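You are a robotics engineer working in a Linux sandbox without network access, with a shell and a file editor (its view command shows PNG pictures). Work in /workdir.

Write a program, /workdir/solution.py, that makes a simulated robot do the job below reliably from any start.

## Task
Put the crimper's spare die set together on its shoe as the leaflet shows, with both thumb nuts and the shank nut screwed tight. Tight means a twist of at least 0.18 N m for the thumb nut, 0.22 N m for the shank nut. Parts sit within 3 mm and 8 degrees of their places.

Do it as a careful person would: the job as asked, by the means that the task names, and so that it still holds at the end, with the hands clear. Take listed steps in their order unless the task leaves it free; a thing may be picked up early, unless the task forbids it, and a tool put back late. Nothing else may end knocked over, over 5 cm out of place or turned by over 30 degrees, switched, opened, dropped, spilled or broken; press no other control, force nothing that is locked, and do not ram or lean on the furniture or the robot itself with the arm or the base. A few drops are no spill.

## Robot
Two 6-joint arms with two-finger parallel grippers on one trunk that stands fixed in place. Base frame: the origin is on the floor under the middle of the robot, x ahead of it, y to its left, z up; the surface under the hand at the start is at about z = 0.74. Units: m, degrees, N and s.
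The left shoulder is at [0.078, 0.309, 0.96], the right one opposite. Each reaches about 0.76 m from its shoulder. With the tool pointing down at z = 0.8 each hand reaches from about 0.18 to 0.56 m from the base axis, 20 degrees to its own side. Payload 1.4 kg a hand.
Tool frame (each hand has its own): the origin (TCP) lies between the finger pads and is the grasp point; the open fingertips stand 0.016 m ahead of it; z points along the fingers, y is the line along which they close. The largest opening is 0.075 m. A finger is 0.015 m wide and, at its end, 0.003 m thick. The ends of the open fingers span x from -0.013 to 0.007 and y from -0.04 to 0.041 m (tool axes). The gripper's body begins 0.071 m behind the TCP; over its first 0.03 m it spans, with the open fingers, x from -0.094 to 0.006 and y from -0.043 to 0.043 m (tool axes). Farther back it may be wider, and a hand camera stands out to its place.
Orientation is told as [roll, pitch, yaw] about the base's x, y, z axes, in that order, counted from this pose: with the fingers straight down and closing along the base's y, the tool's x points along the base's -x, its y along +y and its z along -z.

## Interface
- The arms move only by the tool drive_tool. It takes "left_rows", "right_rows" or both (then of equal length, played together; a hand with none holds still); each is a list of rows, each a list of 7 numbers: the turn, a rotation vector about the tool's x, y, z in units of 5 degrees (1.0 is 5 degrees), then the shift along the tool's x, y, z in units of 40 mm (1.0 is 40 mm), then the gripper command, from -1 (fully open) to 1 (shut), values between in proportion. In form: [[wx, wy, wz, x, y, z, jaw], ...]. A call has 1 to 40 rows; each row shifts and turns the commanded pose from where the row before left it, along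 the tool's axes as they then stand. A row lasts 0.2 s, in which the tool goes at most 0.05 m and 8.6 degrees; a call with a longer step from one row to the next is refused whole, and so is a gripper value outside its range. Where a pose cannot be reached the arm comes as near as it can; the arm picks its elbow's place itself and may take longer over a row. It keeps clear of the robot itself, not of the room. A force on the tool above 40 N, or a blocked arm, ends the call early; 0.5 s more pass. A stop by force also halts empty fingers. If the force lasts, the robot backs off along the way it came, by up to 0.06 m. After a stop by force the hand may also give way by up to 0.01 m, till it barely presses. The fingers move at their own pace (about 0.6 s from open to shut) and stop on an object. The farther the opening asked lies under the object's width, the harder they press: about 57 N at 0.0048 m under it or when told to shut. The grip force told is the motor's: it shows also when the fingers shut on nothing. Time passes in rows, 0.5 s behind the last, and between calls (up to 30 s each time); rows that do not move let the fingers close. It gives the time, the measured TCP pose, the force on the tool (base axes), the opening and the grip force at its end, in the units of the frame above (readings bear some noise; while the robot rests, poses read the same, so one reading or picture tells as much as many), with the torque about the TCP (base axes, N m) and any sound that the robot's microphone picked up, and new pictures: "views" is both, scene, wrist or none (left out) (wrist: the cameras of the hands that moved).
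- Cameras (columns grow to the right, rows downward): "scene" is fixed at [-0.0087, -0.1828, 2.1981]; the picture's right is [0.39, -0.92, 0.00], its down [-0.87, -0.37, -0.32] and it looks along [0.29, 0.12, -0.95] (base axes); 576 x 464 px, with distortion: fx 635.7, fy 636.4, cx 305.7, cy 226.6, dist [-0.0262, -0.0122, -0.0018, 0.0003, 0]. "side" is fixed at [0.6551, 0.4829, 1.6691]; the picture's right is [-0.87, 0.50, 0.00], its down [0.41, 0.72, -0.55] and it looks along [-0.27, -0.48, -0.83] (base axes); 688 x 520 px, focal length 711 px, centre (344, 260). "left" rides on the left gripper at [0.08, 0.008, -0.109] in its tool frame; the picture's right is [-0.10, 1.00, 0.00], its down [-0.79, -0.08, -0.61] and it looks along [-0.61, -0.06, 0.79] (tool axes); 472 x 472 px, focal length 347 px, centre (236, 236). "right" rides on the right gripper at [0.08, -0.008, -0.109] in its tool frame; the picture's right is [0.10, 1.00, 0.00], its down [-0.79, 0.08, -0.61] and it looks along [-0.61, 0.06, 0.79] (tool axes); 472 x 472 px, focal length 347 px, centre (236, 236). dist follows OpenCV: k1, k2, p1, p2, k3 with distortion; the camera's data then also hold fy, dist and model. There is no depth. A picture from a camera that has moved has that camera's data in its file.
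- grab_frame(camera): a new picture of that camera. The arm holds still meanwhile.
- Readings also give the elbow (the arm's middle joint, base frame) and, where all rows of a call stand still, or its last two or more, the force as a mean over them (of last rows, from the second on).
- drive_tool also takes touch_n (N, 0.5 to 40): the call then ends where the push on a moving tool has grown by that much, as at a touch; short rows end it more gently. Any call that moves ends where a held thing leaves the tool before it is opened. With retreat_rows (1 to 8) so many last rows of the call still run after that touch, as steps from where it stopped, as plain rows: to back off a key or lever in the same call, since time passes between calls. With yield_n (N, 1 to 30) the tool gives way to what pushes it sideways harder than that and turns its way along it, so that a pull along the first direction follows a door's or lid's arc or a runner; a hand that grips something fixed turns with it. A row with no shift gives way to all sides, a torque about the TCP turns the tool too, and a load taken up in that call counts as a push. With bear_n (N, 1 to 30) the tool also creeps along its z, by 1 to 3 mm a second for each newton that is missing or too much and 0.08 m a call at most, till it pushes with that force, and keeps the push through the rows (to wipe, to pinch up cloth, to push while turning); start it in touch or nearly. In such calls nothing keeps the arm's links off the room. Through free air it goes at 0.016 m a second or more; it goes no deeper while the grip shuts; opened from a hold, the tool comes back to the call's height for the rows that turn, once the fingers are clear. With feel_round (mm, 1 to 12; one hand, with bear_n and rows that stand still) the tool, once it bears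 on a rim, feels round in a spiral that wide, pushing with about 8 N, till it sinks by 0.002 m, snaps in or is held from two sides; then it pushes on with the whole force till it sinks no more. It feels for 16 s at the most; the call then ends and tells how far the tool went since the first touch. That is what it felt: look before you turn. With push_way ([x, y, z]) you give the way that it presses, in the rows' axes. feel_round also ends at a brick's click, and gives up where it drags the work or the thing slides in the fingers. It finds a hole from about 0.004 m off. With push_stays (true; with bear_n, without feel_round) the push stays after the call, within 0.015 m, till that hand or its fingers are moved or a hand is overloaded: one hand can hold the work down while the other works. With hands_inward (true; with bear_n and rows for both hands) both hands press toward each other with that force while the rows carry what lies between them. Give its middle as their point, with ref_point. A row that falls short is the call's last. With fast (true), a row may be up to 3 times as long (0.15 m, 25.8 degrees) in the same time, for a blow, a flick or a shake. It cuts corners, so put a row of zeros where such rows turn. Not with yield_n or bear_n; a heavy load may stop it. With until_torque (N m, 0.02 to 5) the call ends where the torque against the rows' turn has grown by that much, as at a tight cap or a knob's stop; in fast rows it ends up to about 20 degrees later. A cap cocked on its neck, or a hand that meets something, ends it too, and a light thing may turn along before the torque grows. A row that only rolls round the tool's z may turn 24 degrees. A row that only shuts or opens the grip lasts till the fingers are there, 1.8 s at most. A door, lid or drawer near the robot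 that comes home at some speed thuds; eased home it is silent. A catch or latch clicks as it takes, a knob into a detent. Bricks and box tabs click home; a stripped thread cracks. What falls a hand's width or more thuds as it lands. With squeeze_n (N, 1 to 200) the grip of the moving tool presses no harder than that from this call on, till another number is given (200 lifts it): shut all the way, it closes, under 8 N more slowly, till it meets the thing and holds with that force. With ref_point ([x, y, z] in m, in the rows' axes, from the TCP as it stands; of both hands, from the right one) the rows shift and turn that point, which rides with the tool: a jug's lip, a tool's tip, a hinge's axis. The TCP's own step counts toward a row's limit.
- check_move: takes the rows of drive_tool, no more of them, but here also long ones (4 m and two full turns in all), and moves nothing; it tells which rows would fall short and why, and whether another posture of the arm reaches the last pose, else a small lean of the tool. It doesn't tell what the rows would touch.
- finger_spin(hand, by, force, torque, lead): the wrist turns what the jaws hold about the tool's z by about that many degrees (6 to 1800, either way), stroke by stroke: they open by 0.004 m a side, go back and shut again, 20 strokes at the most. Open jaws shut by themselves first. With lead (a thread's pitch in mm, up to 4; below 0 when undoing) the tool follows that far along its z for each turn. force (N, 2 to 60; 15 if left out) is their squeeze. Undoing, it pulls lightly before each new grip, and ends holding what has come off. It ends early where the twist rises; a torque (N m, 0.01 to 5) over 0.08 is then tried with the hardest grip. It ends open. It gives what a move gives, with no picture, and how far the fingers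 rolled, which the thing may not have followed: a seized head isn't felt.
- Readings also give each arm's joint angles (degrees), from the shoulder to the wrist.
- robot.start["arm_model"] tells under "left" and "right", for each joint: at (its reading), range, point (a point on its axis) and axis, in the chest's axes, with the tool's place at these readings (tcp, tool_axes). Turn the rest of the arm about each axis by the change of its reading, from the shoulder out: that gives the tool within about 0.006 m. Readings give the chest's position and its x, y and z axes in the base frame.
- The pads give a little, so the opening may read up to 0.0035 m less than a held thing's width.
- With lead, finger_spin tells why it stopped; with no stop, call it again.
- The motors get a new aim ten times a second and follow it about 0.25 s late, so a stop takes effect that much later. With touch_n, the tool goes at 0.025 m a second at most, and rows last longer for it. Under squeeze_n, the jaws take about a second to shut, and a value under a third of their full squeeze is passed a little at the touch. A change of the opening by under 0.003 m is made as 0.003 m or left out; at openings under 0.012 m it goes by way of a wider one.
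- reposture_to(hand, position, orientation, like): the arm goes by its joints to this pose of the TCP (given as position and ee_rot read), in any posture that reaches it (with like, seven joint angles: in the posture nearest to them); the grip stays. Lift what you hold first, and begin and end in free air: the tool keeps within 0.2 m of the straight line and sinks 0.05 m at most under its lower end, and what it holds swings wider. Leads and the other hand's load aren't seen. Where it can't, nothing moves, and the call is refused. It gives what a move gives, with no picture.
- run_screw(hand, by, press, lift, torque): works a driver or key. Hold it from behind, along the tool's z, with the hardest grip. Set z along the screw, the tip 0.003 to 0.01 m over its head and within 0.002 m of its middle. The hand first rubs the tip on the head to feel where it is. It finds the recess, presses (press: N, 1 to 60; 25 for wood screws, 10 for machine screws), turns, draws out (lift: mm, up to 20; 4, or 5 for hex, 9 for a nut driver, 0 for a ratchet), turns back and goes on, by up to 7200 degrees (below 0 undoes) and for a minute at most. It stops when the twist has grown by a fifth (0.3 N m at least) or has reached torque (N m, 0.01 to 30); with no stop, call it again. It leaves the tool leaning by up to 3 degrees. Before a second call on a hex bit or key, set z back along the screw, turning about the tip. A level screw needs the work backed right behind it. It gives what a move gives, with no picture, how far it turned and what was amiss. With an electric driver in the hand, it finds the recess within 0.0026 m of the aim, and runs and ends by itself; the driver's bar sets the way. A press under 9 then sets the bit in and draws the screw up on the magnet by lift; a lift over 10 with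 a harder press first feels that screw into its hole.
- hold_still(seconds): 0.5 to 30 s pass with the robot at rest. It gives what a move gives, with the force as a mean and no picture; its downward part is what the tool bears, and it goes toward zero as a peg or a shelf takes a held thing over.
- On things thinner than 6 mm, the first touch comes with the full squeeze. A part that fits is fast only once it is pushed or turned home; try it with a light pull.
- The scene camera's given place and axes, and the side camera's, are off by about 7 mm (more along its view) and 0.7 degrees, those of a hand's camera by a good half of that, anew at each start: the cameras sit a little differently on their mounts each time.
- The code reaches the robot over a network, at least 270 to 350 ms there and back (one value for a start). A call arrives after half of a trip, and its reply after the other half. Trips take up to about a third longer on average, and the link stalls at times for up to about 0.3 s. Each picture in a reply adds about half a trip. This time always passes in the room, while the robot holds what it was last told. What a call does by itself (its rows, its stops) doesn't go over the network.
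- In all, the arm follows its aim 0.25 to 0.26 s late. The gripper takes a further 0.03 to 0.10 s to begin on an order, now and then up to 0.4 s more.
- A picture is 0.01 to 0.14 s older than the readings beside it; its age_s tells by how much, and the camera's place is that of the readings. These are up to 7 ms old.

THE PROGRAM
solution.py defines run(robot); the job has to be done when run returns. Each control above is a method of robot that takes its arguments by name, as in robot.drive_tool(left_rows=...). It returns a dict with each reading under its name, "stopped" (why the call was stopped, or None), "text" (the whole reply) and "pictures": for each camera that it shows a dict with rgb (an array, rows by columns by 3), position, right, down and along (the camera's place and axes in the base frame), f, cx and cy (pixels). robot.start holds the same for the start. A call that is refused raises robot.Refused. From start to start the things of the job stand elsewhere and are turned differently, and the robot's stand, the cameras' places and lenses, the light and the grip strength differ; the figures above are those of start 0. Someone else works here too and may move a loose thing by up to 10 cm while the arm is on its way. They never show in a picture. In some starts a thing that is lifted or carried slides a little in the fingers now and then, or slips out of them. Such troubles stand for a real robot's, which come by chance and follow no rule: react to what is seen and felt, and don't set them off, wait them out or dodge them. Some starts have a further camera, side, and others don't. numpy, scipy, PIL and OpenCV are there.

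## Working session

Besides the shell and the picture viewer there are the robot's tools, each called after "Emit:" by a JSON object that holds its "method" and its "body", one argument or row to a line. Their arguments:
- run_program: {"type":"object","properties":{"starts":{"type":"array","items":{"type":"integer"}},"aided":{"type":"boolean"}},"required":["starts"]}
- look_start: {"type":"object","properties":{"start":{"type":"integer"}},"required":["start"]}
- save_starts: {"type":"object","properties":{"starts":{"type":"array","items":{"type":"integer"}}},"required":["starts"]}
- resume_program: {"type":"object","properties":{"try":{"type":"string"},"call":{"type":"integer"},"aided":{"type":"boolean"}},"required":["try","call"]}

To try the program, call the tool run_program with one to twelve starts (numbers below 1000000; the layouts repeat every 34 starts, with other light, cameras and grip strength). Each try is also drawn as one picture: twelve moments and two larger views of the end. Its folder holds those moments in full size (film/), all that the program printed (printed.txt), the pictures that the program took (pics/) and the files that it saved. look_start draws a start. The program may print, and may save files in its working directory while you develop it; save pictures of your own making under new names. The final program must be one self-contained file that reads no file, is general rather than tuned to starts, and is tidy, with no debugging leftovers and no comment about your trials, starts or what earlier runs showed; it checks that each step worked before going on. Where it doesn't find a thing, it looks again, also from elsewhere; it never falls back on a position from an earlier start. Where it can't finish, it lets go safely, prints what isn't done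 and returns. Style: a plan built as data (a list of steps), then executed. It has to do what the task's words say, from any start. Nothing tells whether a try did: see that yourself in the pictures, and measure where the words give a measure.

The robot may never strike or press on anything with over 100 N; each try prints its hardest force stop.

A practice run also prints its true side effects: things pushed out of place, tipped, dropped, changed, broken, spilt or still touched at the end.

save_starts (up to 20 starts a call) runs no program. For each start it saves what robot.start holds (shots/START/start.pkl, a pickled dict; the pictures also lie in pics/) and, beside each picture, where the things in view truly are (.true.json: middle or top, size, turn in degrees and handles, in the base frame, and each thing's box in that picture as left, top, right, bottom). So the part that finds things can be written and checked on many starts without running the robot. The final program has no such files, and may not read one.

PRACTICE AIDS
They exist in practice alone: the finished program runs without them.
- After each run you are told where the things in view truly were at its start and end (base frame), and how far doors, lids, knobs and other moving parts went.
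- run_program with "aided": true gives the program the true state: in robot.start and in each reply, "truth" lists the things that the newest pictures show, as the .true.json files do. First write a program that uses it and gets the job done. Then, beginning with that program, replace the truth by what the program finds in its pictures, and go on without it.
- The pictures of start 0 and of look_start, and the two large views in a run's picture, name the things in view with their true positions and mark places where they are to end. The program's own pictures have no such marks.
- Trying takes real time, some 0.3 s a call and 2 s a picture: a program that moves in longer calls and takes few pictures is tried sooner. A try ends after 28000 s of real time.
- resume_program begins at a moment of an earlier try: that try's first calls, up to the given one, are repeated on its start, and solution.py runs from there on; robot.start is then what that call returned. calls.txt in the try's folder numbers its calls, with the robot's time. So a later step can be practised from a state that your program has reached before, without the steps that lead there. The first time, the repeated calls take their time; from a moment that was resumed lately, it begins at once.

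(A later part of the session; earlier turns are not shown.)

```bash
cd /workdir && ls && wc -l parts/*.py
```

```text
build.py
dev
parts
pics
runs
shots
solution.py
src
start0
tmp
   149 parts/10_geometry.py
   210 parts/20_shapes.py
   120 parts/25_kinds.py
   218 parts/30_pictures.py
   132 parts/40_estimate.py
   169 parts/50_arm.py
    87 parts/55_terrain.py
   119 parts/60_world.py
   198 parts/65_finder.py
   146 parts/70_planner.py
    65 parts/75_routes.py
   123 parts/78_scout.py
   182 parts/80_worker.py
   125 parts/85_screwing.py
   109 parts/90_plan.py
  2152 total
```

```bash
cd /workdir && cat parts/10_geometry.py parts/20_shapes.py parts/25_kinds.py
```

```text
"""Put the crimper's die set together on its shoe.

The hand cameras measure every part by fitting its edges.  One Kalman filter holds those
measurements together with the errors of the arms' readings.  A planner picks hands and grips
(setting a part down in between where it has to be turned over or passed on), and each step of
PLAN is checked in a picture before the next begins.
"""
import heapq
import itertools
from dataclasses import dataclass, field
from functools import cached_property

import cv2
import numpy as np
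from scipy.spatial import ConvexHull
from scipy.spatial.transform import Rotation

MM = 0.001
DEG = np.pi / 180
TABLE = 0.74
X, Y, Z = np.eye(3)
CHANCE = np.random.default_rng(0)


class Trouble(Exception):
    """Something did not go as meant; the step may be tried anew."""


class Lost(Trouble):
    """A part is nowhere to be seen, so it is of no use to try again."""


class Blocked(Trouble):
    """A part cannot be taken from where it lies."""


# ------------------------------------------------------------------ geometry

def rotation(vector):
    return cv2.Rodrigues(np.asarray(vector, float))[0]


def pose(R=np.eye(3), p=(0, 0, 0)):
    T = np.eye(4)
    T[:3, :3], T[:3, 3] = R, p
    return T


def turned(axis, degrees):
    return pose(rotation(axis * degrees * DEG))


def shifted(x=0.0, y=0.0, z=0.0):
    return pose(p=(x, y, z))


def invert(T):
    return pose(T[:3, :3].T, -T[:3, :3].T @ T[:3, 3])


def apply(T, points):
    return points @ T[:3, :3].T + T[:3, 3]


def nudge(T, step):
    """T shifted by step[:3] and turned about its own origin by step[3:]."""
    return pose(rotation(step[3:]) @ T[:3, :3], T[:3, 3] + step[:3])


def gap(A, B):
    """The step that nudges B onto A."""
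    return np.r_[A[:3, 3] - B[:3, 3], Rotation.from_matrix(A[:3, :3] @ B[:3, :3].T).as_rotvec()]


def skew(v):
    return np.array([[0, -v[2], v[1]], [v[2], 0, -v[0]], [-v[1], v[0], 0]])


def length(v):
    return float(np.linalg.norm(v))


def spread(mm, degrees):
    """Covariance of a pose from its standard deviations."""
    return np.diag(np.r_[np.broadcast_to(mm, 3) * MM, np.broadcast_to(degrees, 3) * DEG] ** 2)


def twice(R):
    """R acting on both halves of a step."""
    return np.kron(np.eye(2), R)


def recast(covariance, R=np.eye(3), lever=np.zeros(3)):
    """The covariance of a pose in turned axes, and for an origin that lies further out by lever."""
    A = twice(R) @ np.block([[np.eye(3), -skew(lever)], [np.zeros((3, 3)), np.eye(3)]])
    return A @ covariance @ A.T


def raised(T, mm):
    return shifted(z=mm * MM) @ T


# ------------------------------------------------------------------ kinematics

FINGERS_DOWN = np.diag([-1.0, 1.0, -1.0])
ARM_BASE = {"left": np.array([0.06, 0.3, 0.96]), "right": np.array([0.06, -0.3, 0.96])}
SHOULDER, UPPER_ARM, FOREARM, WRIST_LINK, ELBOW_KINK = 0.02, 0.264, 0.25224, 0.074, 13.761 * DEG
WRIST_TO_TOOL = np.array([0.0442, 0.0, 0.1663])
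JOINT_LOW = np.array([-100, -40, 26, -88, -88, -118]) * DEG
JOINT_HIGH = np.array([100, 118, 152, 88, 88, 118]) * DEG


def tool_axes(heading, tilt):
    """The tool facing along heading, with its fingers swung forward by tilt (degrees)."""
    return rotation(Z * heading * DEG) @ rotation(-Y * tilt * DEG) @ FINGERS_DOWN


def chain(side, q):
    """The tool's pose, and a point on and the direction of each joint's axis."""
    swing = rotation(Z * q[0])
    slopes = np.cumsum([q[1], q[2] - ELBOW_KINK, q[3] + ELBOW_KINK])
    links = np.c_[np.sin(slopes), np.zeros(3), np.cos(slopes)] * [[UPPER_ARM], [FOREARM], [WRIST_LINK]]
    points = ARM_BASE[side] + np.cumsum([np.zeros(3), X * SHOULDER, *links, np.zeros(3)], axis=0) @ swing.T
    wrist = swing @ rotation(Y * (slopes[2] - np.pi))
    R = wrist @ rotation(X * q[4]) @ FINGERS_DOWN @ rotation(Z * q[5])
    axes = np.array([Z, swing[:, 1], swing[:, 1], swing[:, 1], wrist[:, 0], R[:, 2]])
    return pose(R, points[5] + R @ WRIST_TO_TOOL), points, axes


def forward(side, q):
    return chain(side, q)[0]


def inverse(side, T):
    """Joint angles that put the tool at T, or None if it is too far."""
    wrist = T[:3, 3] - T[:3, :3] @ WRIST_TO_TOOL - ARM_BASE[side]
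    swing = np.arctan2(wrist[1], wrist[0])
    R = rotation(-Z * swing) @ T[:3, :3]
    lean = np.arcsin(np.clip(R[1, 2], -1, 1))
    slope = np.pi + np.arctan2(-R[0, 2], -R[2, 2])
    out = np.hypot(wrist[0], wrist[1]) - SHOULDER - WRIST_LINK * np.sin(slope)
    up = wrist[2] - WRIST_LINK * np.cos(slope)
    cosine = (out ** 2 + up ** 2 - UPPER_ARM ** 2 - FOREARM ** 2) / (2 * UPPER_ARM * FOREARM)
    if abs(cosine) > 1:
        return None
    bend = np.arccos(cosine)
    shoulder = np.arctan2(out, up) - np.arctan2(FOREARM * np.sin(bend), UPPER_ARM + FOREARM * cosine)
    elbow = bend + ELBOW_KINK
    return np.array([swing, shoulder, elbow, slope - shoulder - elbow, lean, np.arctan2(R[1, 0], R[1, 1])])


# ------------------------------------------------------------------ shapes

class Solid:
    """A convex body."""

    def __init__(self, corners):
        self.corners = np.array(corners, float) * MM
        hull = ConvexHull(self.corners)
        self.planes, self.triangles = np.unique(hull.equations.round(7), axis=0), self.corners[hull.simplices]

    def skin(self, spacing):
        """Points all over the surface, about spacing mm apart."""
        points = []
        for triangle in self.triangles:
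            steps = int(np.linalg.norm(triangle - np.roll(triangle, 1, axis=0), axis=1).max() / MM / spacing * 2) + 1
            shares = [(i, j, steps - i - j) for i in range(steps + 1) for j in range(steps + 1 - i)]
            points.append(np.array(shares) @ triangle / steps)
        points = np.vstack(points)
        return np.vstack([self.corners, points[np.unique(np.round(points / MM / spacing), axis=0, return_index=True)[1]]])

    def contains(self, points, depth=0.0):
        return (points @ self.planes[:, :3].T + self.planes[:, 3] < -depth).all(axis=1)

    def crossed(self, eye, points, grown):
        """Which sight lines from eye to points pass through the body."""
        room = grown - self.planes[:, :3] @ eye - self.planes[:, 3]
        rate = (points - eye) @ self.planes[:, :3].T + 1e-12
        reach = room / rate
        enters = np.where(rate < 0, reach, 0).max(axis=1)
        leaves = np.where(rate > 0, reach, 1).min(axis=1)
        return enters < np.minimum(leaves, 1)


class Shape:
    """Edges to look for in pictures, and solids that hide things and are in the way.  Built in mm.

    Clarity is the share of the edges that can be expected to show, roughness how far the true ones stray from them.
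    """

    def __init__(self, spacing, clarity=1.0, roughness=0.0):
        self.spacing, self.clarity, self.roughness = spacing, clarity, roughness
        self.edges, self.flanks, self.solids = [], [], []
        self.samples = np.zeros((0, 10))

    def _edge(self, points, tangents, facing=0.0):
        """An edge that is sunk into the solid shows only from the side that its slope is facing."""
        number = np.full(len(points), len(self.edges))
        self.edges.append(points)
        self.samples = np.vstack([self.samples, np.c_[points * MM, tangents + 0 * points, number, facing + 0 * points]])
        return self

    def line(self, *corners, facing=0.0):
        for a, b in zip(np.array(corners[:-1], float), np.array(corners[1:], float)):
            count = max(2, round(length(b - a) / self.spacing))
            self._edge(a + np.outer((np.arange(count) + 0.5) / count, b - a), (b - a) / length(b - a), facing)
        return self

    def loop(self, corners):
        return self.line(*corners, corners[0])

    def ring(self, radius, z, x=0, y=0, sunk=0):
        angles = np.linspace(0, 2 * np.pi, max(14, int(2 * np.pi * radius / min(self.spacing, 2))), endpoint=False)
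        outward = np.c_[np.cos(angles), np.sin(angles), 0 * angles]
        return self._edge(radius * outward + (x, y, z - sunk), np.cross(Z, outward), sunk * Z - abs(sunk) * outward)

    def hole(self, radius, chamfer, z, x=0, y=0):
        """Both rims of a hole's mouth; the chamfer is negative in a face that looks down."""
        return self.ring(radius + abs(chamfer), z, x, y).ring(radius, z, x, y, chamfer)

    def solid(self, corners):
        self.solids.append(Solid(corners))
        return self

    def block(self, xs, ys, zs):
        return self.solid(list(itertools.product(xs, ys, zs)))

    def box(self, xs, ys, zs):
        corners = [(xs[0], ys[0]), (xs[1], ys[0]), (xs[1], ys[1]), (xs[0], ys[1])]
        for z in zs:
            self.loop([(x, y, z) for x, y in corners])
        for x, y in corners:
            self.line((x, y, zs[0]), (x, y, zs[1]))
        return self.block(xs, ys, zs)

    def round_solid(self, profile, x=0, y=0):
        angles = np.linspace(0, 2 * np.pi, 24, endpoint=False)
        return self.solid([(x + radius * np.cos(a), y + radius * np.sin(a), z) for a in angles for radius, z in profile])

    def lathe(self, *profile, x=0, y=0):
        """A convex round body, from corners (radius, z) that go from its foot up."""
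        for radius, z in profile:
            self.ring(radius, z, x, y)
        for (radius, low), (other, high) in zip(profile, profile[1:]):
            if radius == other:
                heights = np.arange(low + 0.5, high, min(self.spacing, 2))
                self.flanks.append((np.array([x, y]) * MM, radius * MM, heights * MM))
        return self.round_solid(profile, x, y)

    @cached_property
    def corners(self):
        return np.vstack([solid.corners for solid in self.solids])

    @cached_property
    def points(self):
        return self.skin(6)

    def skin(self, spacing):
        return np.vstack([solid.skin(spacing) for solid in self.solids])

    def contains(self, points, depth=0.0):
        return np.any([solid.contains(points, depth) for solid in self.solids], axis=0)

    def hides(self, eye, points, grown):
        hidden = np.zeros(len(points), bool)
        for solid in self.solids:
            hidden |= solid.crossed(eye, points, grown)
        return hidden

    def outline(self, eye):
        """Rows of point, tangent and edge number, for the edges that show from eye."""
        rows = [self.samples]
        for centre, radius, heights in self.flanks:
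            towards = eye[:2] - centre
            half = np.arccos(min(1.0, radius / length(towards)))
            for sign in (-1, 1):
                angle = np.arctan2(towards[1], towards[0]) + sign * half
                x, y = centre + radius * np.array([np.cos(angle), np.sin(angle)])
                rows.append([(x, y, z, 0, 0, 1, len(self.edges) + len(rows), 0, 0, 0) for z in heights])
        rows = np.vstack(rows)
        faced = ((eye - rows[:, :3]) * rows[:, 7:]).sum(axis=1) >= 0
        return rows[faced & ~self.hides(eye, rows[:, :3] + rows[:, 7:] * MM, -0.12 * MM)]


def shoe_shape():
    shape = Shape(3).box((-100, 100), (-46, 46), (0, SHOE_TOP)).hole(4.3, 1, SHOE_TOP, 0, PIN_LINE)
    corners = np.array([(-1, -1, 0), (1, -1, 0), (1, 1, 0), (-1, 1, 0), (-1, -1, 0)])
    shape.line(*(corners * (21.4, 19.4, 0) + (0, DIE_LINE, SHOE_TOP)))
    for ends in np.stack([corners[:-1], corners[1:]], axis=1):
        shape.line(*(ends * (20.4, 18.4, 0) + (0, DIE_LINE, SHOE_TOP - 1)), facing=Z - ends.mean(axis=0))
    for sign in (-1, 1):
        shape.hole(8.15, 1, SHOE_TOP, sign * PILLAR_OFFSET, DIE_LINE)
        shape.lathe((3, SHOE_TOP), (3, STUD_TOP - 1), (2, STUD_TOP), x=sign * STUD_OFFSET, y=DIE_LINE)
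        shape.block((sign * 100, sign * 122), (-11, 11), (0, 11))
    return shape


def block_shape():
    half = [(20, 0), (20, 5.6), (12, 5.6), (12, 23), (3.7, 23), (3.7, 18)]
    profile = half + [(-x, z) for x, z in half[::-1]]
    shape = Shape(1.8).block((-20, 20), (-18, 18), (0, 5.6)).block((-12, 12), (-18, 18), (0, 18))
    for sign in (-1, 1):
        shape.loop([(x, sign * 18, z) for x, z in profile]).block((sign * 3.7, sign * 12), (-18, 18), (0, 23))
    for x, z in profile:
        shape.line((x, -18, z), (x, 18, z))
    return shape


def plate_shape():
    shape = Shape(3).box((-96, 96), (-20, 20), (0, 12)).lathe((10.1, 12), (10.1, 20)).hole(5.3, 0.9, 20)
    return shape.hole(8.5, 0.5, 12, -PILLAR_OFFSET).hole(8.5, 0.5, 12, PILLAR_OFFSET)


def rest_shape():
    shape = Shape(3, 0.9).box((-70, 70), (-12, 12), (0, 6))
    return shape.box((-52, -36), (-28, 28), (0, 14)).box((36, 52), (-28, 28), (0, 14))


def leaflet_shape():
    face = [(-210, 0, 2), (210, 0, 2), (210, 148, 265), (-210, 148, 265)]
    return Shape(6).loop(face).solid(face + [(x, y, 0) for x in (-210, 210) for y in (0, 190)])


def fingers_shape(width):
    """The fingers in the tool's frame at this opening, as the hand's camera sees them."""
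    shape = Shape(2.5).block((-20, 9), (-90, 90), (-100, -55))
    for sign in (-1, 1):
        face = width / MM / 2 + 0.7
        inner = [(x, sign * face, z) for x, z in ((-9.5, 12.3), (-16.8, 6), (-28.5, -12), (-41, -32))]
        outer = [(7, sign * (face + y), z) for y, z in ((1.8, 13.3), (5.8, -10), (14.3, -32))]
        root = [(7, sign * face, -58), (7, sign * (face + 32), -58), (-70, sign * face, -58)]
        shape.line(*inner).line((7, sign * face, 13.3), *outer)
        shape.solid(inner[:3] + outer[:2] + [(7, sign * face, 13.3), (7, sign * face, -12)])
        shape.solid(inner[2:] + outer[1:] + [(7, sign * face, -10)] + root)
    return shape


SHOE_TOP, STUD_TOP, DIE_LINE, PIN_LINE, STUD_OFFSET, PILLAR_OFFSET = 24, 43, 6, -31, 31, 76
SHOE_FACE = Shape(9).block((-97, 97), (-43, 43), (SHOE_TOP - 1, SHOE_TOP))
SHAPES = {
    "shoe": shoe_shape(),
    "leaflet": leaflet_shape(),
    "holder": Shape(4).box((-75, 75), (-65, 65), (0, 28)),
    "board": Shape(4).box((-105, 105), (-75, 75), (0, 8)),
    "rest": rest_shape(),
    "carton": Shape(5).box((-70, 70), (-50, 50), (0, 60)),
    "die block": block_shape(),
    "clamp": Shape(1.5).box((-18, 18), (-14, 14), (0, 10)).hole(3.3, 0.8, 10).hole(3.3, -0.8, 0),
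    "thumb nut": Shape(1.5).lathe((7.5, 0), (7.5, 5)).lathe((11.8, 4.8), (12.5, 5.5), (12.5, 13.3), (11.8, 14))
                           .ring(3.3, 0).ring(3.3, 14),
    "stop pin": Shape(1, 0.95).lathe((2.8, 0), (4, 1.2), (4, 13)).lathe((7, 13), (7, 26), (6.1, 27)),
    "pillar": Shape(2).lathe((6, 0), (8, 2.5), (8, 90.5), (6, 93)),
    "spring": Shape(1.5, roughness=1.5).lathe((12.8, 2), (12.8, 43)).ring(9, 2).ring(9, 43),
    "punch plate": plate_shape(),
    "punch": Shape(1.2, 0.82).lathe((2.8, 0), (2.8, 10)).lathe((2.8, 10), (4.9, 14), (4.9, 37))
                       .lathe((8, 37), (8, 46.2), (7.2, 47)),
    "shank nut": Shape(1.5, 0.86).lathe((15.8, 0), (17, 1.3), (17, 21), (15, 23)).lathe((7.9, 23), (7.9, 42), (7, 43))
                           .ring(12.8, 0),
}


# ------------------------------------------------------------------ kinds of things

@dataclass
class Pinch:
    """A place to take a part, in its frame (mm): the fingers meet at centre, along axis."""
    centre: tuple
    axis: np.ndarray
    width: float
    depths: tuple = (8, 4)
    cost: float = 0.0
    round: bool = True


@dataclass(eq=False)
class Grip:
    """The tool's pose in a part's frame."""
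    T: np.ndarray
    pinch: Pinch
    cost: float


@dataclass(eq=False)
class Kind:
    """A kind of thing.  It may rest upright or turned by one of topples; the first usual of these are common."""
    name: str
    shape: Shape
    colours: tuple
    pinches: tuple = ()
    round: bool = False
    reversible: bool = False
    shiny: bool = False
    weight: float = 0.0
    topples: tuple = ()
    usual: int = 1

    @cached_property
    def middle(self):
        return (self.shape.corners.min(axis=0) + self.shape.corners.max(axis=0)) / 2

    @cached_property
    def radius(self):
        return np.linalg.norm(self.shape.corners - self.middle, axis=1).max()

    @property
    def large(self):
        return self.radius > 0.06

    @cached_property
    def rests(self):
        """The poses in which the part lies on a level surface, its middle over the origin; upright first."""
        poses = []
        for axis, angle in ((Y, 0), *self.topples):
            T = turned(axis, angle) @ shifted(*-self.middle)
            poses.append(shifted(z=-apply(T, self.shape.corners)[:, 2].min()) @ T)
        return poses

    @cached_property
    def grips(self):
        grips = []
        for pinch, angle, aside in itertools.product(self.pinches, range(0, 360, 5), (0, 4)):
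            along = rotation(pinch.axis * angle * DEG) @ -Z
            R = np.c_[np.cross(pinch.axis, along), pinch.axis, along]
            for rank, depth in enumerate(pinch.depths):
                T = pose(R, (pinch.centre - R @ (aside, 0, FINGERTIP - depth)) * MM)
                hand = apply(T, hand_at((pinch.width + 1.5) * MM))
                if not self.shape.contains(hand).any():
                    grips.append(Grip(T, pinch, pinch.cost + 0.5 * rank + 0.08 * aside))
        return grips

    def equivalents(self, T):
        """The poses in which the part looks just as it does at T."""
        if not self.round:
            poses = [T, T @ turned(Z, 180)]
        elif abs(T[2, 2]) > 0.95:
            poses = [T @ turned(Z, angle) for angle in range(0, 360, 15)]
        else:
            level = np.arctan2(T[2, 1], T[2, 0]) / DEG
            poses = [T @ turned(Z, level), T @ turned(Z, level + 180)]
        over = shifted(*2 * self.middle) @ turned(Y, 180)
        return poses + [U @ over for U in poses if self.reversible]

    def miss(self, T, upright):
        """How far the part at T is from an upright pose: aside and above in mm, and turned in degrees."""
        step = min((gap(U, upright) for U in self.equivalents(T)), key=lambda step: length(step[3:]))
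        return length(step[:2]) / MM, step[2] / MM, length(step[3:5] if self.round else step[3:]) / DEG


SHOE = Kind("shoe", SHAPES["shoe"], ("grey",))
LEAFLET = Kind("leaflet", SHAPES["leaflet"], ("grey", "wood"))
HOLDER = Kind("holder", SHAPES["holder"], ("wood",))
BOARD = Kind("board", SHAPES["board"], ("wood",))
REST = Kind("rest", SHAPES["rest"], ("wood",))
CARTON = Kind("carton", SHAPES["carton"], ("wood", "yellow", "grey"))
BLOCK = Kind("die block", SHAPES["die block"], ("grey",),
             (Pinch((0, 0, 16), X, 24, (6, 3), 0, False), Pinch((0, 0, 12), Y, 36, (6, 3), 0.3, False)),
             shiny=True, weight=1.8, topples=((X, 90), (Y, 180), (Y, 114)))
CLAMP = Kind("clamp", SHAPES["clamp"], ("grey",),
             (Pinch((0, 0, 7), Y, 28, (3.5, 2), 0, False), Pinch((0, 0, 7), X, 36, (3.5, 2), 0, False)),
             reversible=True, weight=0.75, topples=((X, 90), (Y, 90)))
THUMB_NUT = Kind("thumb nut", SHAPES["thumb nut"], ("yellow", "wood", "grey"), (Pinch((0, 0, 10), Y, 24.6, (4, 2)),),
                 round=True, weight=0.4, topples=((Y, 180), (Y, 90)))
PIN = Kind("stop pin", SHAPES["stop pin"], ("red",), (Pinch((0, 0, 21), Y, 14, (5, 3)),),
           round=True, weight=0.1, topples=((Y, 90), (Y, 77), (Y, 180)), usual=3)
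PILLAR = Kind("pillar", SHAPES["pillar"], ("grey",), (Pinch((0, 0, 78), Y, 16, (10, 4)),),
              round=True, reversible=True, shiny=True, weight=1.4, topples=((Y, 90),))
SPRING = Kind("spring", SHAPES["spring"], ("yellow",), (Pinch((0, 0, 33), Y, 26, (10, 6)),),
              round=True, reversible=True, weight=0.4, topples=((Y, 90),))
PLATE = Kind("punch plate", SHAPES["punch plate"], ("blue",),
             (Pinch((0, 0, 8), Y, 40, (4.5, 3), 0, False),
              *(Pinch((0, 0, 18), rotation(Z * angle * DEG) @ X, 20.4, (2.3,), 3.0) for angle in range(-60, 61, 20))),
             weight=3.0, topples=((X, 20), (X, -20)), usual=3)
PUNCH = Kind("punch", SHAPES["punch"], ("grey",), (Pinch((0, 0, 42), Y, 16, (4, 2)),),
             round=True, shiny=True, weight=0.3, topples=((Y, 82), (Y, 180)))
SHANK_NUT = Kind("shank nut", SHAPES["shank nut"], ("grey",),
                 (Pinch((0, 0, 14), Y, 34, (8, 4)), Pinch((0, 0, 36), Y, 15.8, (7, 4), 0.3)),
                 round=True, weight=0.9, topples=((Y, 91), (Y, 114), (Y, 180)), usual=3)
FIXTURES = (SHOE, LEAFLET, HOLDER, BOARD, REST, CARTON)
PARTS = (PLATE, SPRING, SPRING, PILLAR, PILLAR, SHANK_NUT, BLOCK, CLAMP, CLAMP, THUMB_NUT, THUMB_NUT, PIN, PUNCH)
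```

```bash
cd /workdir && cat parts/50_arm.py parts/55_terrain.py parts/60_world.py
```

```text
# ------------------------------------------------------------------ arms

def axes_pose(shot):
    u, _, vt = np.linalg.svd(np.c_[shot["right"], shot["down"], shot["along"]])
    return pose(u @ vt, shot["position"])


def read_pose(reply, side):
    R = Rotation.from_euler("xyz", reply[side + "_ee_rot"], degrees=True).as_matrix() @ FINGERS_DOWN
    return pose(R, reply[side + "_position"])


class Arm:
    """Drives one arm along paths of true joint angles.

    Its joints are springs with friction, so the commanded pose leads the wanted one by what friction,
    the load and any push take up, and by a trim for what the arm was last found to be off.
    """

    OPEN = 0.075
    FRICTION = np.array([0.23, 0.7, 0.42, 0.35, 0.36, 0.36]) * DEG
    STIFFNESS = np.array([80, 80, 80, 10, 10, 10.0])
    NIMBLE = np.array([0, 0, 0, 1, 1, 0])

    def __init__(self, robot, side, filter, pair):
        self.robot, self.side, self.filter, self.pair = robot, side, filter, pair
        self.reply, self.held, self.pinch, self.calibrated = robot.start, None, None, False
        self.opening, self.width = self.OPEN, robot.start[side + "_width"]
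        self.joints = filter.add(Joints(side, inverse(side, read_pose(self.reply, side))), Joints.PRIOR)
        self.camera = filter.add(Frame())
        mount = invert(read_pose(self.reply, side)) @ axes_pose(robot.start["pictures"][side])
        filter.attach(self.camera, self.joints, mount, recast(spread((3, 3, 7), 0.3), mount[:3, :3]))
        self._start_afresh()

    def _start_afresh(self):
        self.command, self.sure = read_pose(self.reply, self.side), False
        self.goal, self.lead, self.trim = self.joints.reading, np.zeros(6), np.zeros(6)

    def make_sure(self):
        """Set the commanded pose outright, so that it is known again."""
        if not self.sure:
            angles = Rotation.from_matrix(self.command[:3, :3] @ FINGERS_DOWN).as_euler("xyz", degrees=True)
            self.note(self.robot.reposture_to(hand=self.side, position=self.command[:3, 3].tolist(),
                                              orientation=angles.tolist()))
            self.sure = True

    @property
    def pose(self):
        return self.joints.pose

    @property
    def wanted(self):
        return self.joints.true(self.goal, self.joints.heading)

    @property
    def gripping(self):
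        return self.width / MM > self.pinch.width - 4.5

    def solve(self, T, margin=1.0):
        """True joint angles for the tool at T, or None if that is not within reach by margin degrees."""
        q = inverse(self.side, T)
        if q is not None:
            reading = self.joints.reading_for(q)
            if (np.minimum(reading - JOINT_LOW, JOINT_HIGH - reading) > margin * DEG).all():
                return q
        return None

    def reach(self, T):
        q = self.solve(T)
        if q is None:
            raise Trouble(f"the {self.side} arm does not reach")
        return q

    def _rows_to(self, reading, push, twist):
        """Rows that hold the arm at reading, pressing down by push (N) and turning left by twist (N m)."""
        T, points, axes = chain(self.side, reading)
        weight = self.held.kind.weight if self.held else 0.0
        torques = np.cross(axes, T[:3, 3] - points)[:, 2] * (weight - push) + axes[:, 2] * twist
        q = reading + self.FRICTION * self.lead + self.trim + torques / self.STIFFNESS
        step = gap(forward(self.side, np.clip(q, JOINT_LOW, JOINT_HIGH)), self.command)
        count = int(max(length(step[:3]) / 0.048, length(step[3:]) / (8.3 * DEG))) + 1
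        self.goal = reading
        return [self._row(step / count) for _ in range(count)]

    def _row(self, step):
        """The row for a step of the commanded pose, rounded as the robot rounds it."""
        back = self.command[:3, :3].T
        turn, shift = np.round(back @ step[3:] / DEG, 2), np.round(back @ step[:3] / MM, 1)
        self.command = self.command @ pose(rotation(turn * DEG), shift * MM)
        return [*(turn / 5).tolist(), *(shift / 40).tolist(), float(1 - 2 * self.opening / self.OPEN)]

    def rows(self, path, pace=1.0, push=0.0, twist=0.0):
        """Rows through the joint angles of path; at pace 1 the tool goes about 0.2 m a second."""
        rows = []
        for end in path:
            start = self.wanted
            step = gap(forward(self.side, end), forward(self.side, start))
            size = max(length(step[:3]) / 0.04, length(step[3:]) / (7 * DEG), max(abs(end - start)) / (8 * DEG))
            moving = abs(end - start) > 0.06 * DEG
            self.lead[moving] = self.joints.heading[moving] = np.sign(end - start)[moving]
            for q in np.linspace(start, end, int(size / pace) + 2)[1:]:
                rows += self._rows_to(self.joints.reading_for(q, self.joints.heading), push, twist)
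        return rows

    def pause(self, count=1):
        return [self._row(np.zeros(6))] * count

    def fingers(self, opening):
        self.opening = min(opening, self.OPEN)
        return self.pause()

    def relax(self):
        """Rows that stop any push and leave the arm where it is."""
        self.lead, self.trim = np.zeros(6), np.zeros(6)
        return self._rows_to(self.joints.reading, self.held.kind.weight if self.held else 0.0, 0.0)

    def attempt(self, rows, **options):
        """Play rows; gives the reason if they were cut short, which resets the commanded poses of both arms."""
        for first in range(0, len(rows), 40):
            self.note(self.robot.drive_tool(**{self.side + "_rows": rows[first:first + 40]}, views="none", **options))
            if self.reply["stopped"] or any("out of reach" in key for key in self.reply):
                for arm in self.pair:
                    arm.note(self.reply)
                    arm._start_afresh()
                return self.reply["stopped"] or "out of reach"
        return None

    def drive(self, rows, **options):
        reason = self.attempt(rows, **options)
        if reason:
            raise Trouble(f"the {self.side} arm stopped: {reason}")

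    def note(self, reply):
        self.reply, self.width = reply, reply[self.side + "_width"]
        reading = inverse(self.side, read_pose(reply, self.side))
        self.filter.moved(self.joints, self.joints.reading if reading is None else reading)

    def move(self, path, pace=1.0, learn=0.0):
        """Go through free air, and add the share learn of what the arm is then off to the trim."""
        self.drive(self.rows(path, pace) + self.pause())
        self.trim = np.clip(self.trim + learn * (self.goal - self.joints.reading), -2.5 * DEG, 2.5 * DEG)

    @property
    def tip(self):
        """The point that is steered, in the tool's frame: the foot of what is held, or else the TCP."""
        return self.held.T[:3, 3] if self.held else np.zeros(3)

    def inch(self, shift):
        """Shift the tip a little on the level, by the joints that stick least."""
        T, points, axes = chain(self.side, self.joints.q)
        levers = np.cross(axes, apply(T, self.tip) - points)[:, :2].T
        step = self.NIMBLE * (np.linalg.pinv(levers * self.NIMBLE) @ shift)
        turning = (step * self.lead <= 0) & (abs(step) > 0.05 * DEG)
        self.trim = np.where(turning, self.joints.reading + step - self.goal, self.trim + 0.8 * step)
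        self.lead[turning] = self.joints.heading[turning] = np.sign(step)[turning]
        self.drive(self._rows_to(self.goal, 0.0, 0.0) + self.pause())

    def picture(self):
        """A picture with the fingers masked; the first ones tell how the camera sits on the hand."""
        picture = Picture(self.robot.grab_frame(camera=self.side)["pictures"][self.side])
        if not self.calibrated:
            match = picture.locate(fingers_shape(self.width), *self.filter.expect(self.joints, self.camera))
            self.calibrated = match.support > 0.68
            if self.calibrated:
                self.filter.update(self.joints, self.camera, match)
        picture.free = ~picture.silhouette(fingers_shape(self.width), invert(self.camera.T), 2)
        return picture


# ------------------------------------------------------------------ obstacles

def hand_points():
    """Points on the hand, as three sets: one finger at no opening, the rest of the hand, and a unit ball."""
    tip = [(x, y, z) for xs, ys, z in (((-7, 7), (0, 3), 16), ((-14, 7), (0, 4), 8), ((-29, 7), (0, 7), -10))
           for x in xs for y in ys]
    root = [(x, y, z) for xs, ys, z in (((-29, 7), (0, 7), -10), ((-50, 8), (0, 16), -32), ((-94, 9), (0, 42), -55))
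            for x in xs for y in ys]
    camera = [(x, y, z) for x, z in ((89, -100), (102, -121), (84, -136), (66, -114)) for y in (-23, 23)]
    body = (Shape(1).block((-98, 12), (-62, 62), (-100, -55)).round_solid(((36, -200), (36, -100)), -44)
            .solid(camera).block((-20, 70), (-12, 12), (-135, -113)))
    ball = np.array([p for p in itertools.product((-1, 0, 1), repeat=3) if any(p)], float)
    return (np.vstack([Solid(tip).skin(4), Solid(root).skin(9)]), body.skin(16),
            ball / np.linalg.norm(ball, axis=1, keepdims=True))


FINGERTIP = 16
FINGER, HAND_BODY, BALL = hand_points()


def hand_at(opening):
    finger = FINGER + Y * opening / 2
    return np.vstack([finger, finger * (1, -1, 1), HAND_BODY])


class Terrain:
    """The height of everything on the table, mapped again with each of several margins around it."""

    CORNER, CELLS = np.array([0.0, -0.85]), (1050, 1700)
    MARGINS = (2, 3, 5, 8, 12, 20, 32)
    DECK_EDGE, DECK_TOP = 0.15, 0.9

    def __init__(self, things):
        heights = np.full(self.CELLS, TABLE, np.float32)
        heights[:int(self.DECK_EDGE / MM)] = self.DECK_TOP
        for thing in things:
            for solid in thing.shape.solids:
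                self._draw(heights, solid, thing.pose)
        self.maps = []
        for grown in range(1, self.MARGINS[-1] + 1):
            brush = cv2.getStructuringElement(cv2.MORPH_CROSS if grown % 2 else cv2.MORPH_RECT, (3, 3))
            heights = cv2.dilate(heights, brush)
            if grown in self.MARGINS:
                self.maps.append(heights)

    def _draw(self, heights, solid, T):
        cells = np.round((apply(T, solid.corners)[:, :2] - self.CORNER) / MM).astype(np.int32)
        low, high = np.maximum(cells.min(axis=0), 0), np.minimum(cells.max(axis=0) + 1, self.CELLS)
        if (high <= low).any():
            return
        mask = np.zeros(high - low, np.uint8)
        cv2.fillConvexPoly(mask, cv2.convexHull(np.ascontiguousarray((cells - low)[:, ::-1], np.int32)), 1)
        x, y = (np.mgrid[low[0]:high[0], low[1]:high[1]].T * MM + self.CORNER).T
        top = np.full(x.shape, apply(T, solid.corners)[:, 2].max())
        for a, b, c, d in solid.planes @ invert(T):
            if c > 0.3:
                top = np.minimum(top, -(a * x + b * y + d) / c)
        window = heights[low[0]:high[0], low[1]:high[1]]
        window[:] = np.maximum(window, top * mask)

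    def _cells(self, points):
        return tuple(np.clip(np.round((points[:, :2] - self.CORNER) / MM), 0, np.array(self.CELLS) - 1).astype(int).T)

    def height(self, points, margin):
        """The highest ground within margin mm of each point."""
        return self.maps[self.MARGINS.index(margin)][self._cells(points)]

    def clearance(self, points):
        """The widest margin (mm) that all these points keep."""
        rows, columns = self._cells(points)
        z = points[:, 2]
        for margin, heights in zip(self.MARGINS[::-1], self.maps[::-1]):
            near = z < heights[rows, columns] + margin * MM
            if not near.any():
                return margin
            rows, columns, z = rows[near], columns[near], z[near]
        return 0

    def room(self, side, q, points, floor=0.0):
        """The clearance of an arm at q whose hand, with its load, is made of points and is to stay above floor."""
        T, joints, _ = chain(side, q)
        if (points @ T[2, :3]).min() + T[2, 3] < floor:
            return 0
        centres = [joints[4], joints[3], 0.7 * joints[3] + 0.3 * joints[2], 0.4 * joints[3] + 0.6 * joints[2]]
        return self.clearance(np.vstack([apply(T, points)] + [centre + 0.045 * BALL for centre in centres]))


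# ------------------------------------------------------------------ the world

class Thing(Frame):
    """A thing that was seen keeps its last pose when it is no longer known to be there."""

    def __init__(self, kind):
        super().__init__()
        self.kind, self.shape, self.match = kind, kind.shape, None
        self.seen = self.known = self.seated = self.given_up = False

    @property
    def middle(self):
        return apply(self.pose, self.kind.middle)


class World:
    """The things on the table, all placed in the shoe's frame, and the cameras that look at them."""

    SHIFTS = (spread((0.08, 0.08, 0.05), 0.08), spread((3, 3, 1.5), (3, 3, 8)))
    SLIDES = (spread((0.3, 0.05, 0.3), (0.2, 0.7, 0.2)), spread((3, 0.1, 3), (1.5, 6, 1.5)), spread((7, 0.5, 7), (5, 20, 5)))

    def __init__(self, robot):
        self.robot, self.filter, self.arms = robot, Filter(), []
        self.arms.extend(Arm(robot, side, self.filter, self.arms) for side in ARM_BASE)
        self.things = [self.filter.add(Thing(kind)) for kind in FIXTURES + PARTS]
        self.shoe = self.things[0]
        self.scene = self.filter.add(Frame())
        self.filter.attach(self.scene, None, axes_pose(robot.start["pictures"]["scene"]), spread(9, 0.7))

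    def all(self, kind):
        return [thing for thing in self.things if thing.kind is kind]

    def known(self, kinds):
        return [thing for thing in self.things if thing.kind in kinds and thing.known]

    def missing(self, kinds):
        return [thing for thing in self.things if thing.kind in kinds and not thing.known]

    def terrain(self, without=None, known_only=False):
        left_out = [without] + [arm.held for arm in self.arms]
        return Terrain([thing for thing in self.things
                        if (thing.known if known_only else thing.seen) and thing not in left_out])

    def put(self, thing, T, covariance):
        """Note that thing lies at T in the base frame."""
        parent = None if thing is self.shoe else self.shoe
        back = invert(parent.pose) if parent else np.eye(4)
        if thing.kind.round:
            spinless = np.eye(6) - np.outer(np.r_[0, 0, 0, T[:3, 2]], np.r_[0, 0, 0, T[:3, 2]])
            covariance = spinless @ covariance @ spinless
        self.filter.attach(thing, parent, back @ T, recast(covariance, back[:3, :3]))
        thing.seen, thing.known, thing.given_up = True, True, False

    def in_front_of(self, shape, T, camera, besides=None):
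        """The known things that may hide a shape at T from the camera, with their poses before it."""
        def cone(shape, T):
            corners = apply(T, shape.corners)
            middle = corners.mean(axis=0)
            radius = np.linalg.norm(corners - middle, axis=1).max()
            return middle / length(middle), np.arcsin(min(1.0, radius / length(middle)))

        back, (way, angle), others = invert(camera.pose), cone(shape, T), []
        for thing in self.things:
            if thing.known and thing is not besides:
                other_way, other_angle = cone(thing.shape, back @ thing.pose)
                if np.arccos(np.clip(way @ other_way, -1, 1)) < angle + other_angle:
                    others.append((thing.shape, back @ thing.pose))
        return others

    def _slacks(self, thing):
        """How far a thing may have moved in its parent's frame since it was last seen, the likeliest first."""
        if thing is self.shoe:
            return [np.zeros((6, 6))]
        if thing.parent is self.shoe:
            shifts = self.SHIFTS[:1] if thing.seated else self.SHIFTS
            return [recast(shift, lever=-thing.T[:3, :3] @ thing.kind.middle) for shift in shifts]
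        return [recast(slide, lever=thing.T[:3, 3] - Z * 0.01) for slide in self.SLIDES]

    def measure(self, thing, picture, camera):
        """Fit a known thing in a picture and learn from that; one that plainly is not there is no longer known."""
        T, covariance = self.filter.expect(thing, camera)
        while thing.shape.roughness * MM * picture.focal[0] > 1.4 * max(length(apply(T, thing.kind.middle)), 0.1):
            picture = picture.halved
        others = self.in_front_of(thing.shape, T, camera, thing)
        shown, best = len(picture.visible(thing.shape, T, others)), None
        if shown < 20:
            return
        for slack in self._slacks(thing):
            doubt = covariance + recast(slack, T[:3, :3] @ thing.T[:3, :3].T)
            match = picture.locate(thing.shape, T, doubt, others)
            miss = gap(match.T, T)
            if (match.count >= 15 and match.support > (thing.match.support + 0.1 if thing.match else 0.5)
                    and miss @ np.linalg.solve(doubt + spread(0.3, 0.3), miss) < 30):
                thing.match, best = match, slack
                if match.support > 0.72:
                    break
        if thing.match:
            self.filter.loosen(thing, best)
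            self.filter.update(thing, camera, thing.match)
        elif thing.parent is self.shoe and not thing.seated and T[2, 3] < 0.35:
            thing.known = shown < 0.6 * len(thing.shape.outline(invert(T)[:3, 3]))

    def look(self, arm):
        """Take a picture and measure everything known that it shows, the largest things first."""
        picture, back = arm.picture(), invert(arm.camera.pose)
        shown = {}
        for thing in self.things:
            thing.match = None
            if thing.known and thing.kind is not LEAFLET and length(apply(back, thing.middle)) < 0.5:
                shown[thing] = len(picture.visible(thing.shape, back @ thing.pose)) * thing.shape.spacing
        for thing in sorted(shown, key=lambda thing: -shown[thing] * (3 if thing is self.shoe else 1)):
            if shown[thing]:
                self.measure(thing, picture, arm.camera)
        return picture

    def overview(self):
        return Picture(self.robot.grab_frame(camera="scene")["pictures"]["scene"])
```

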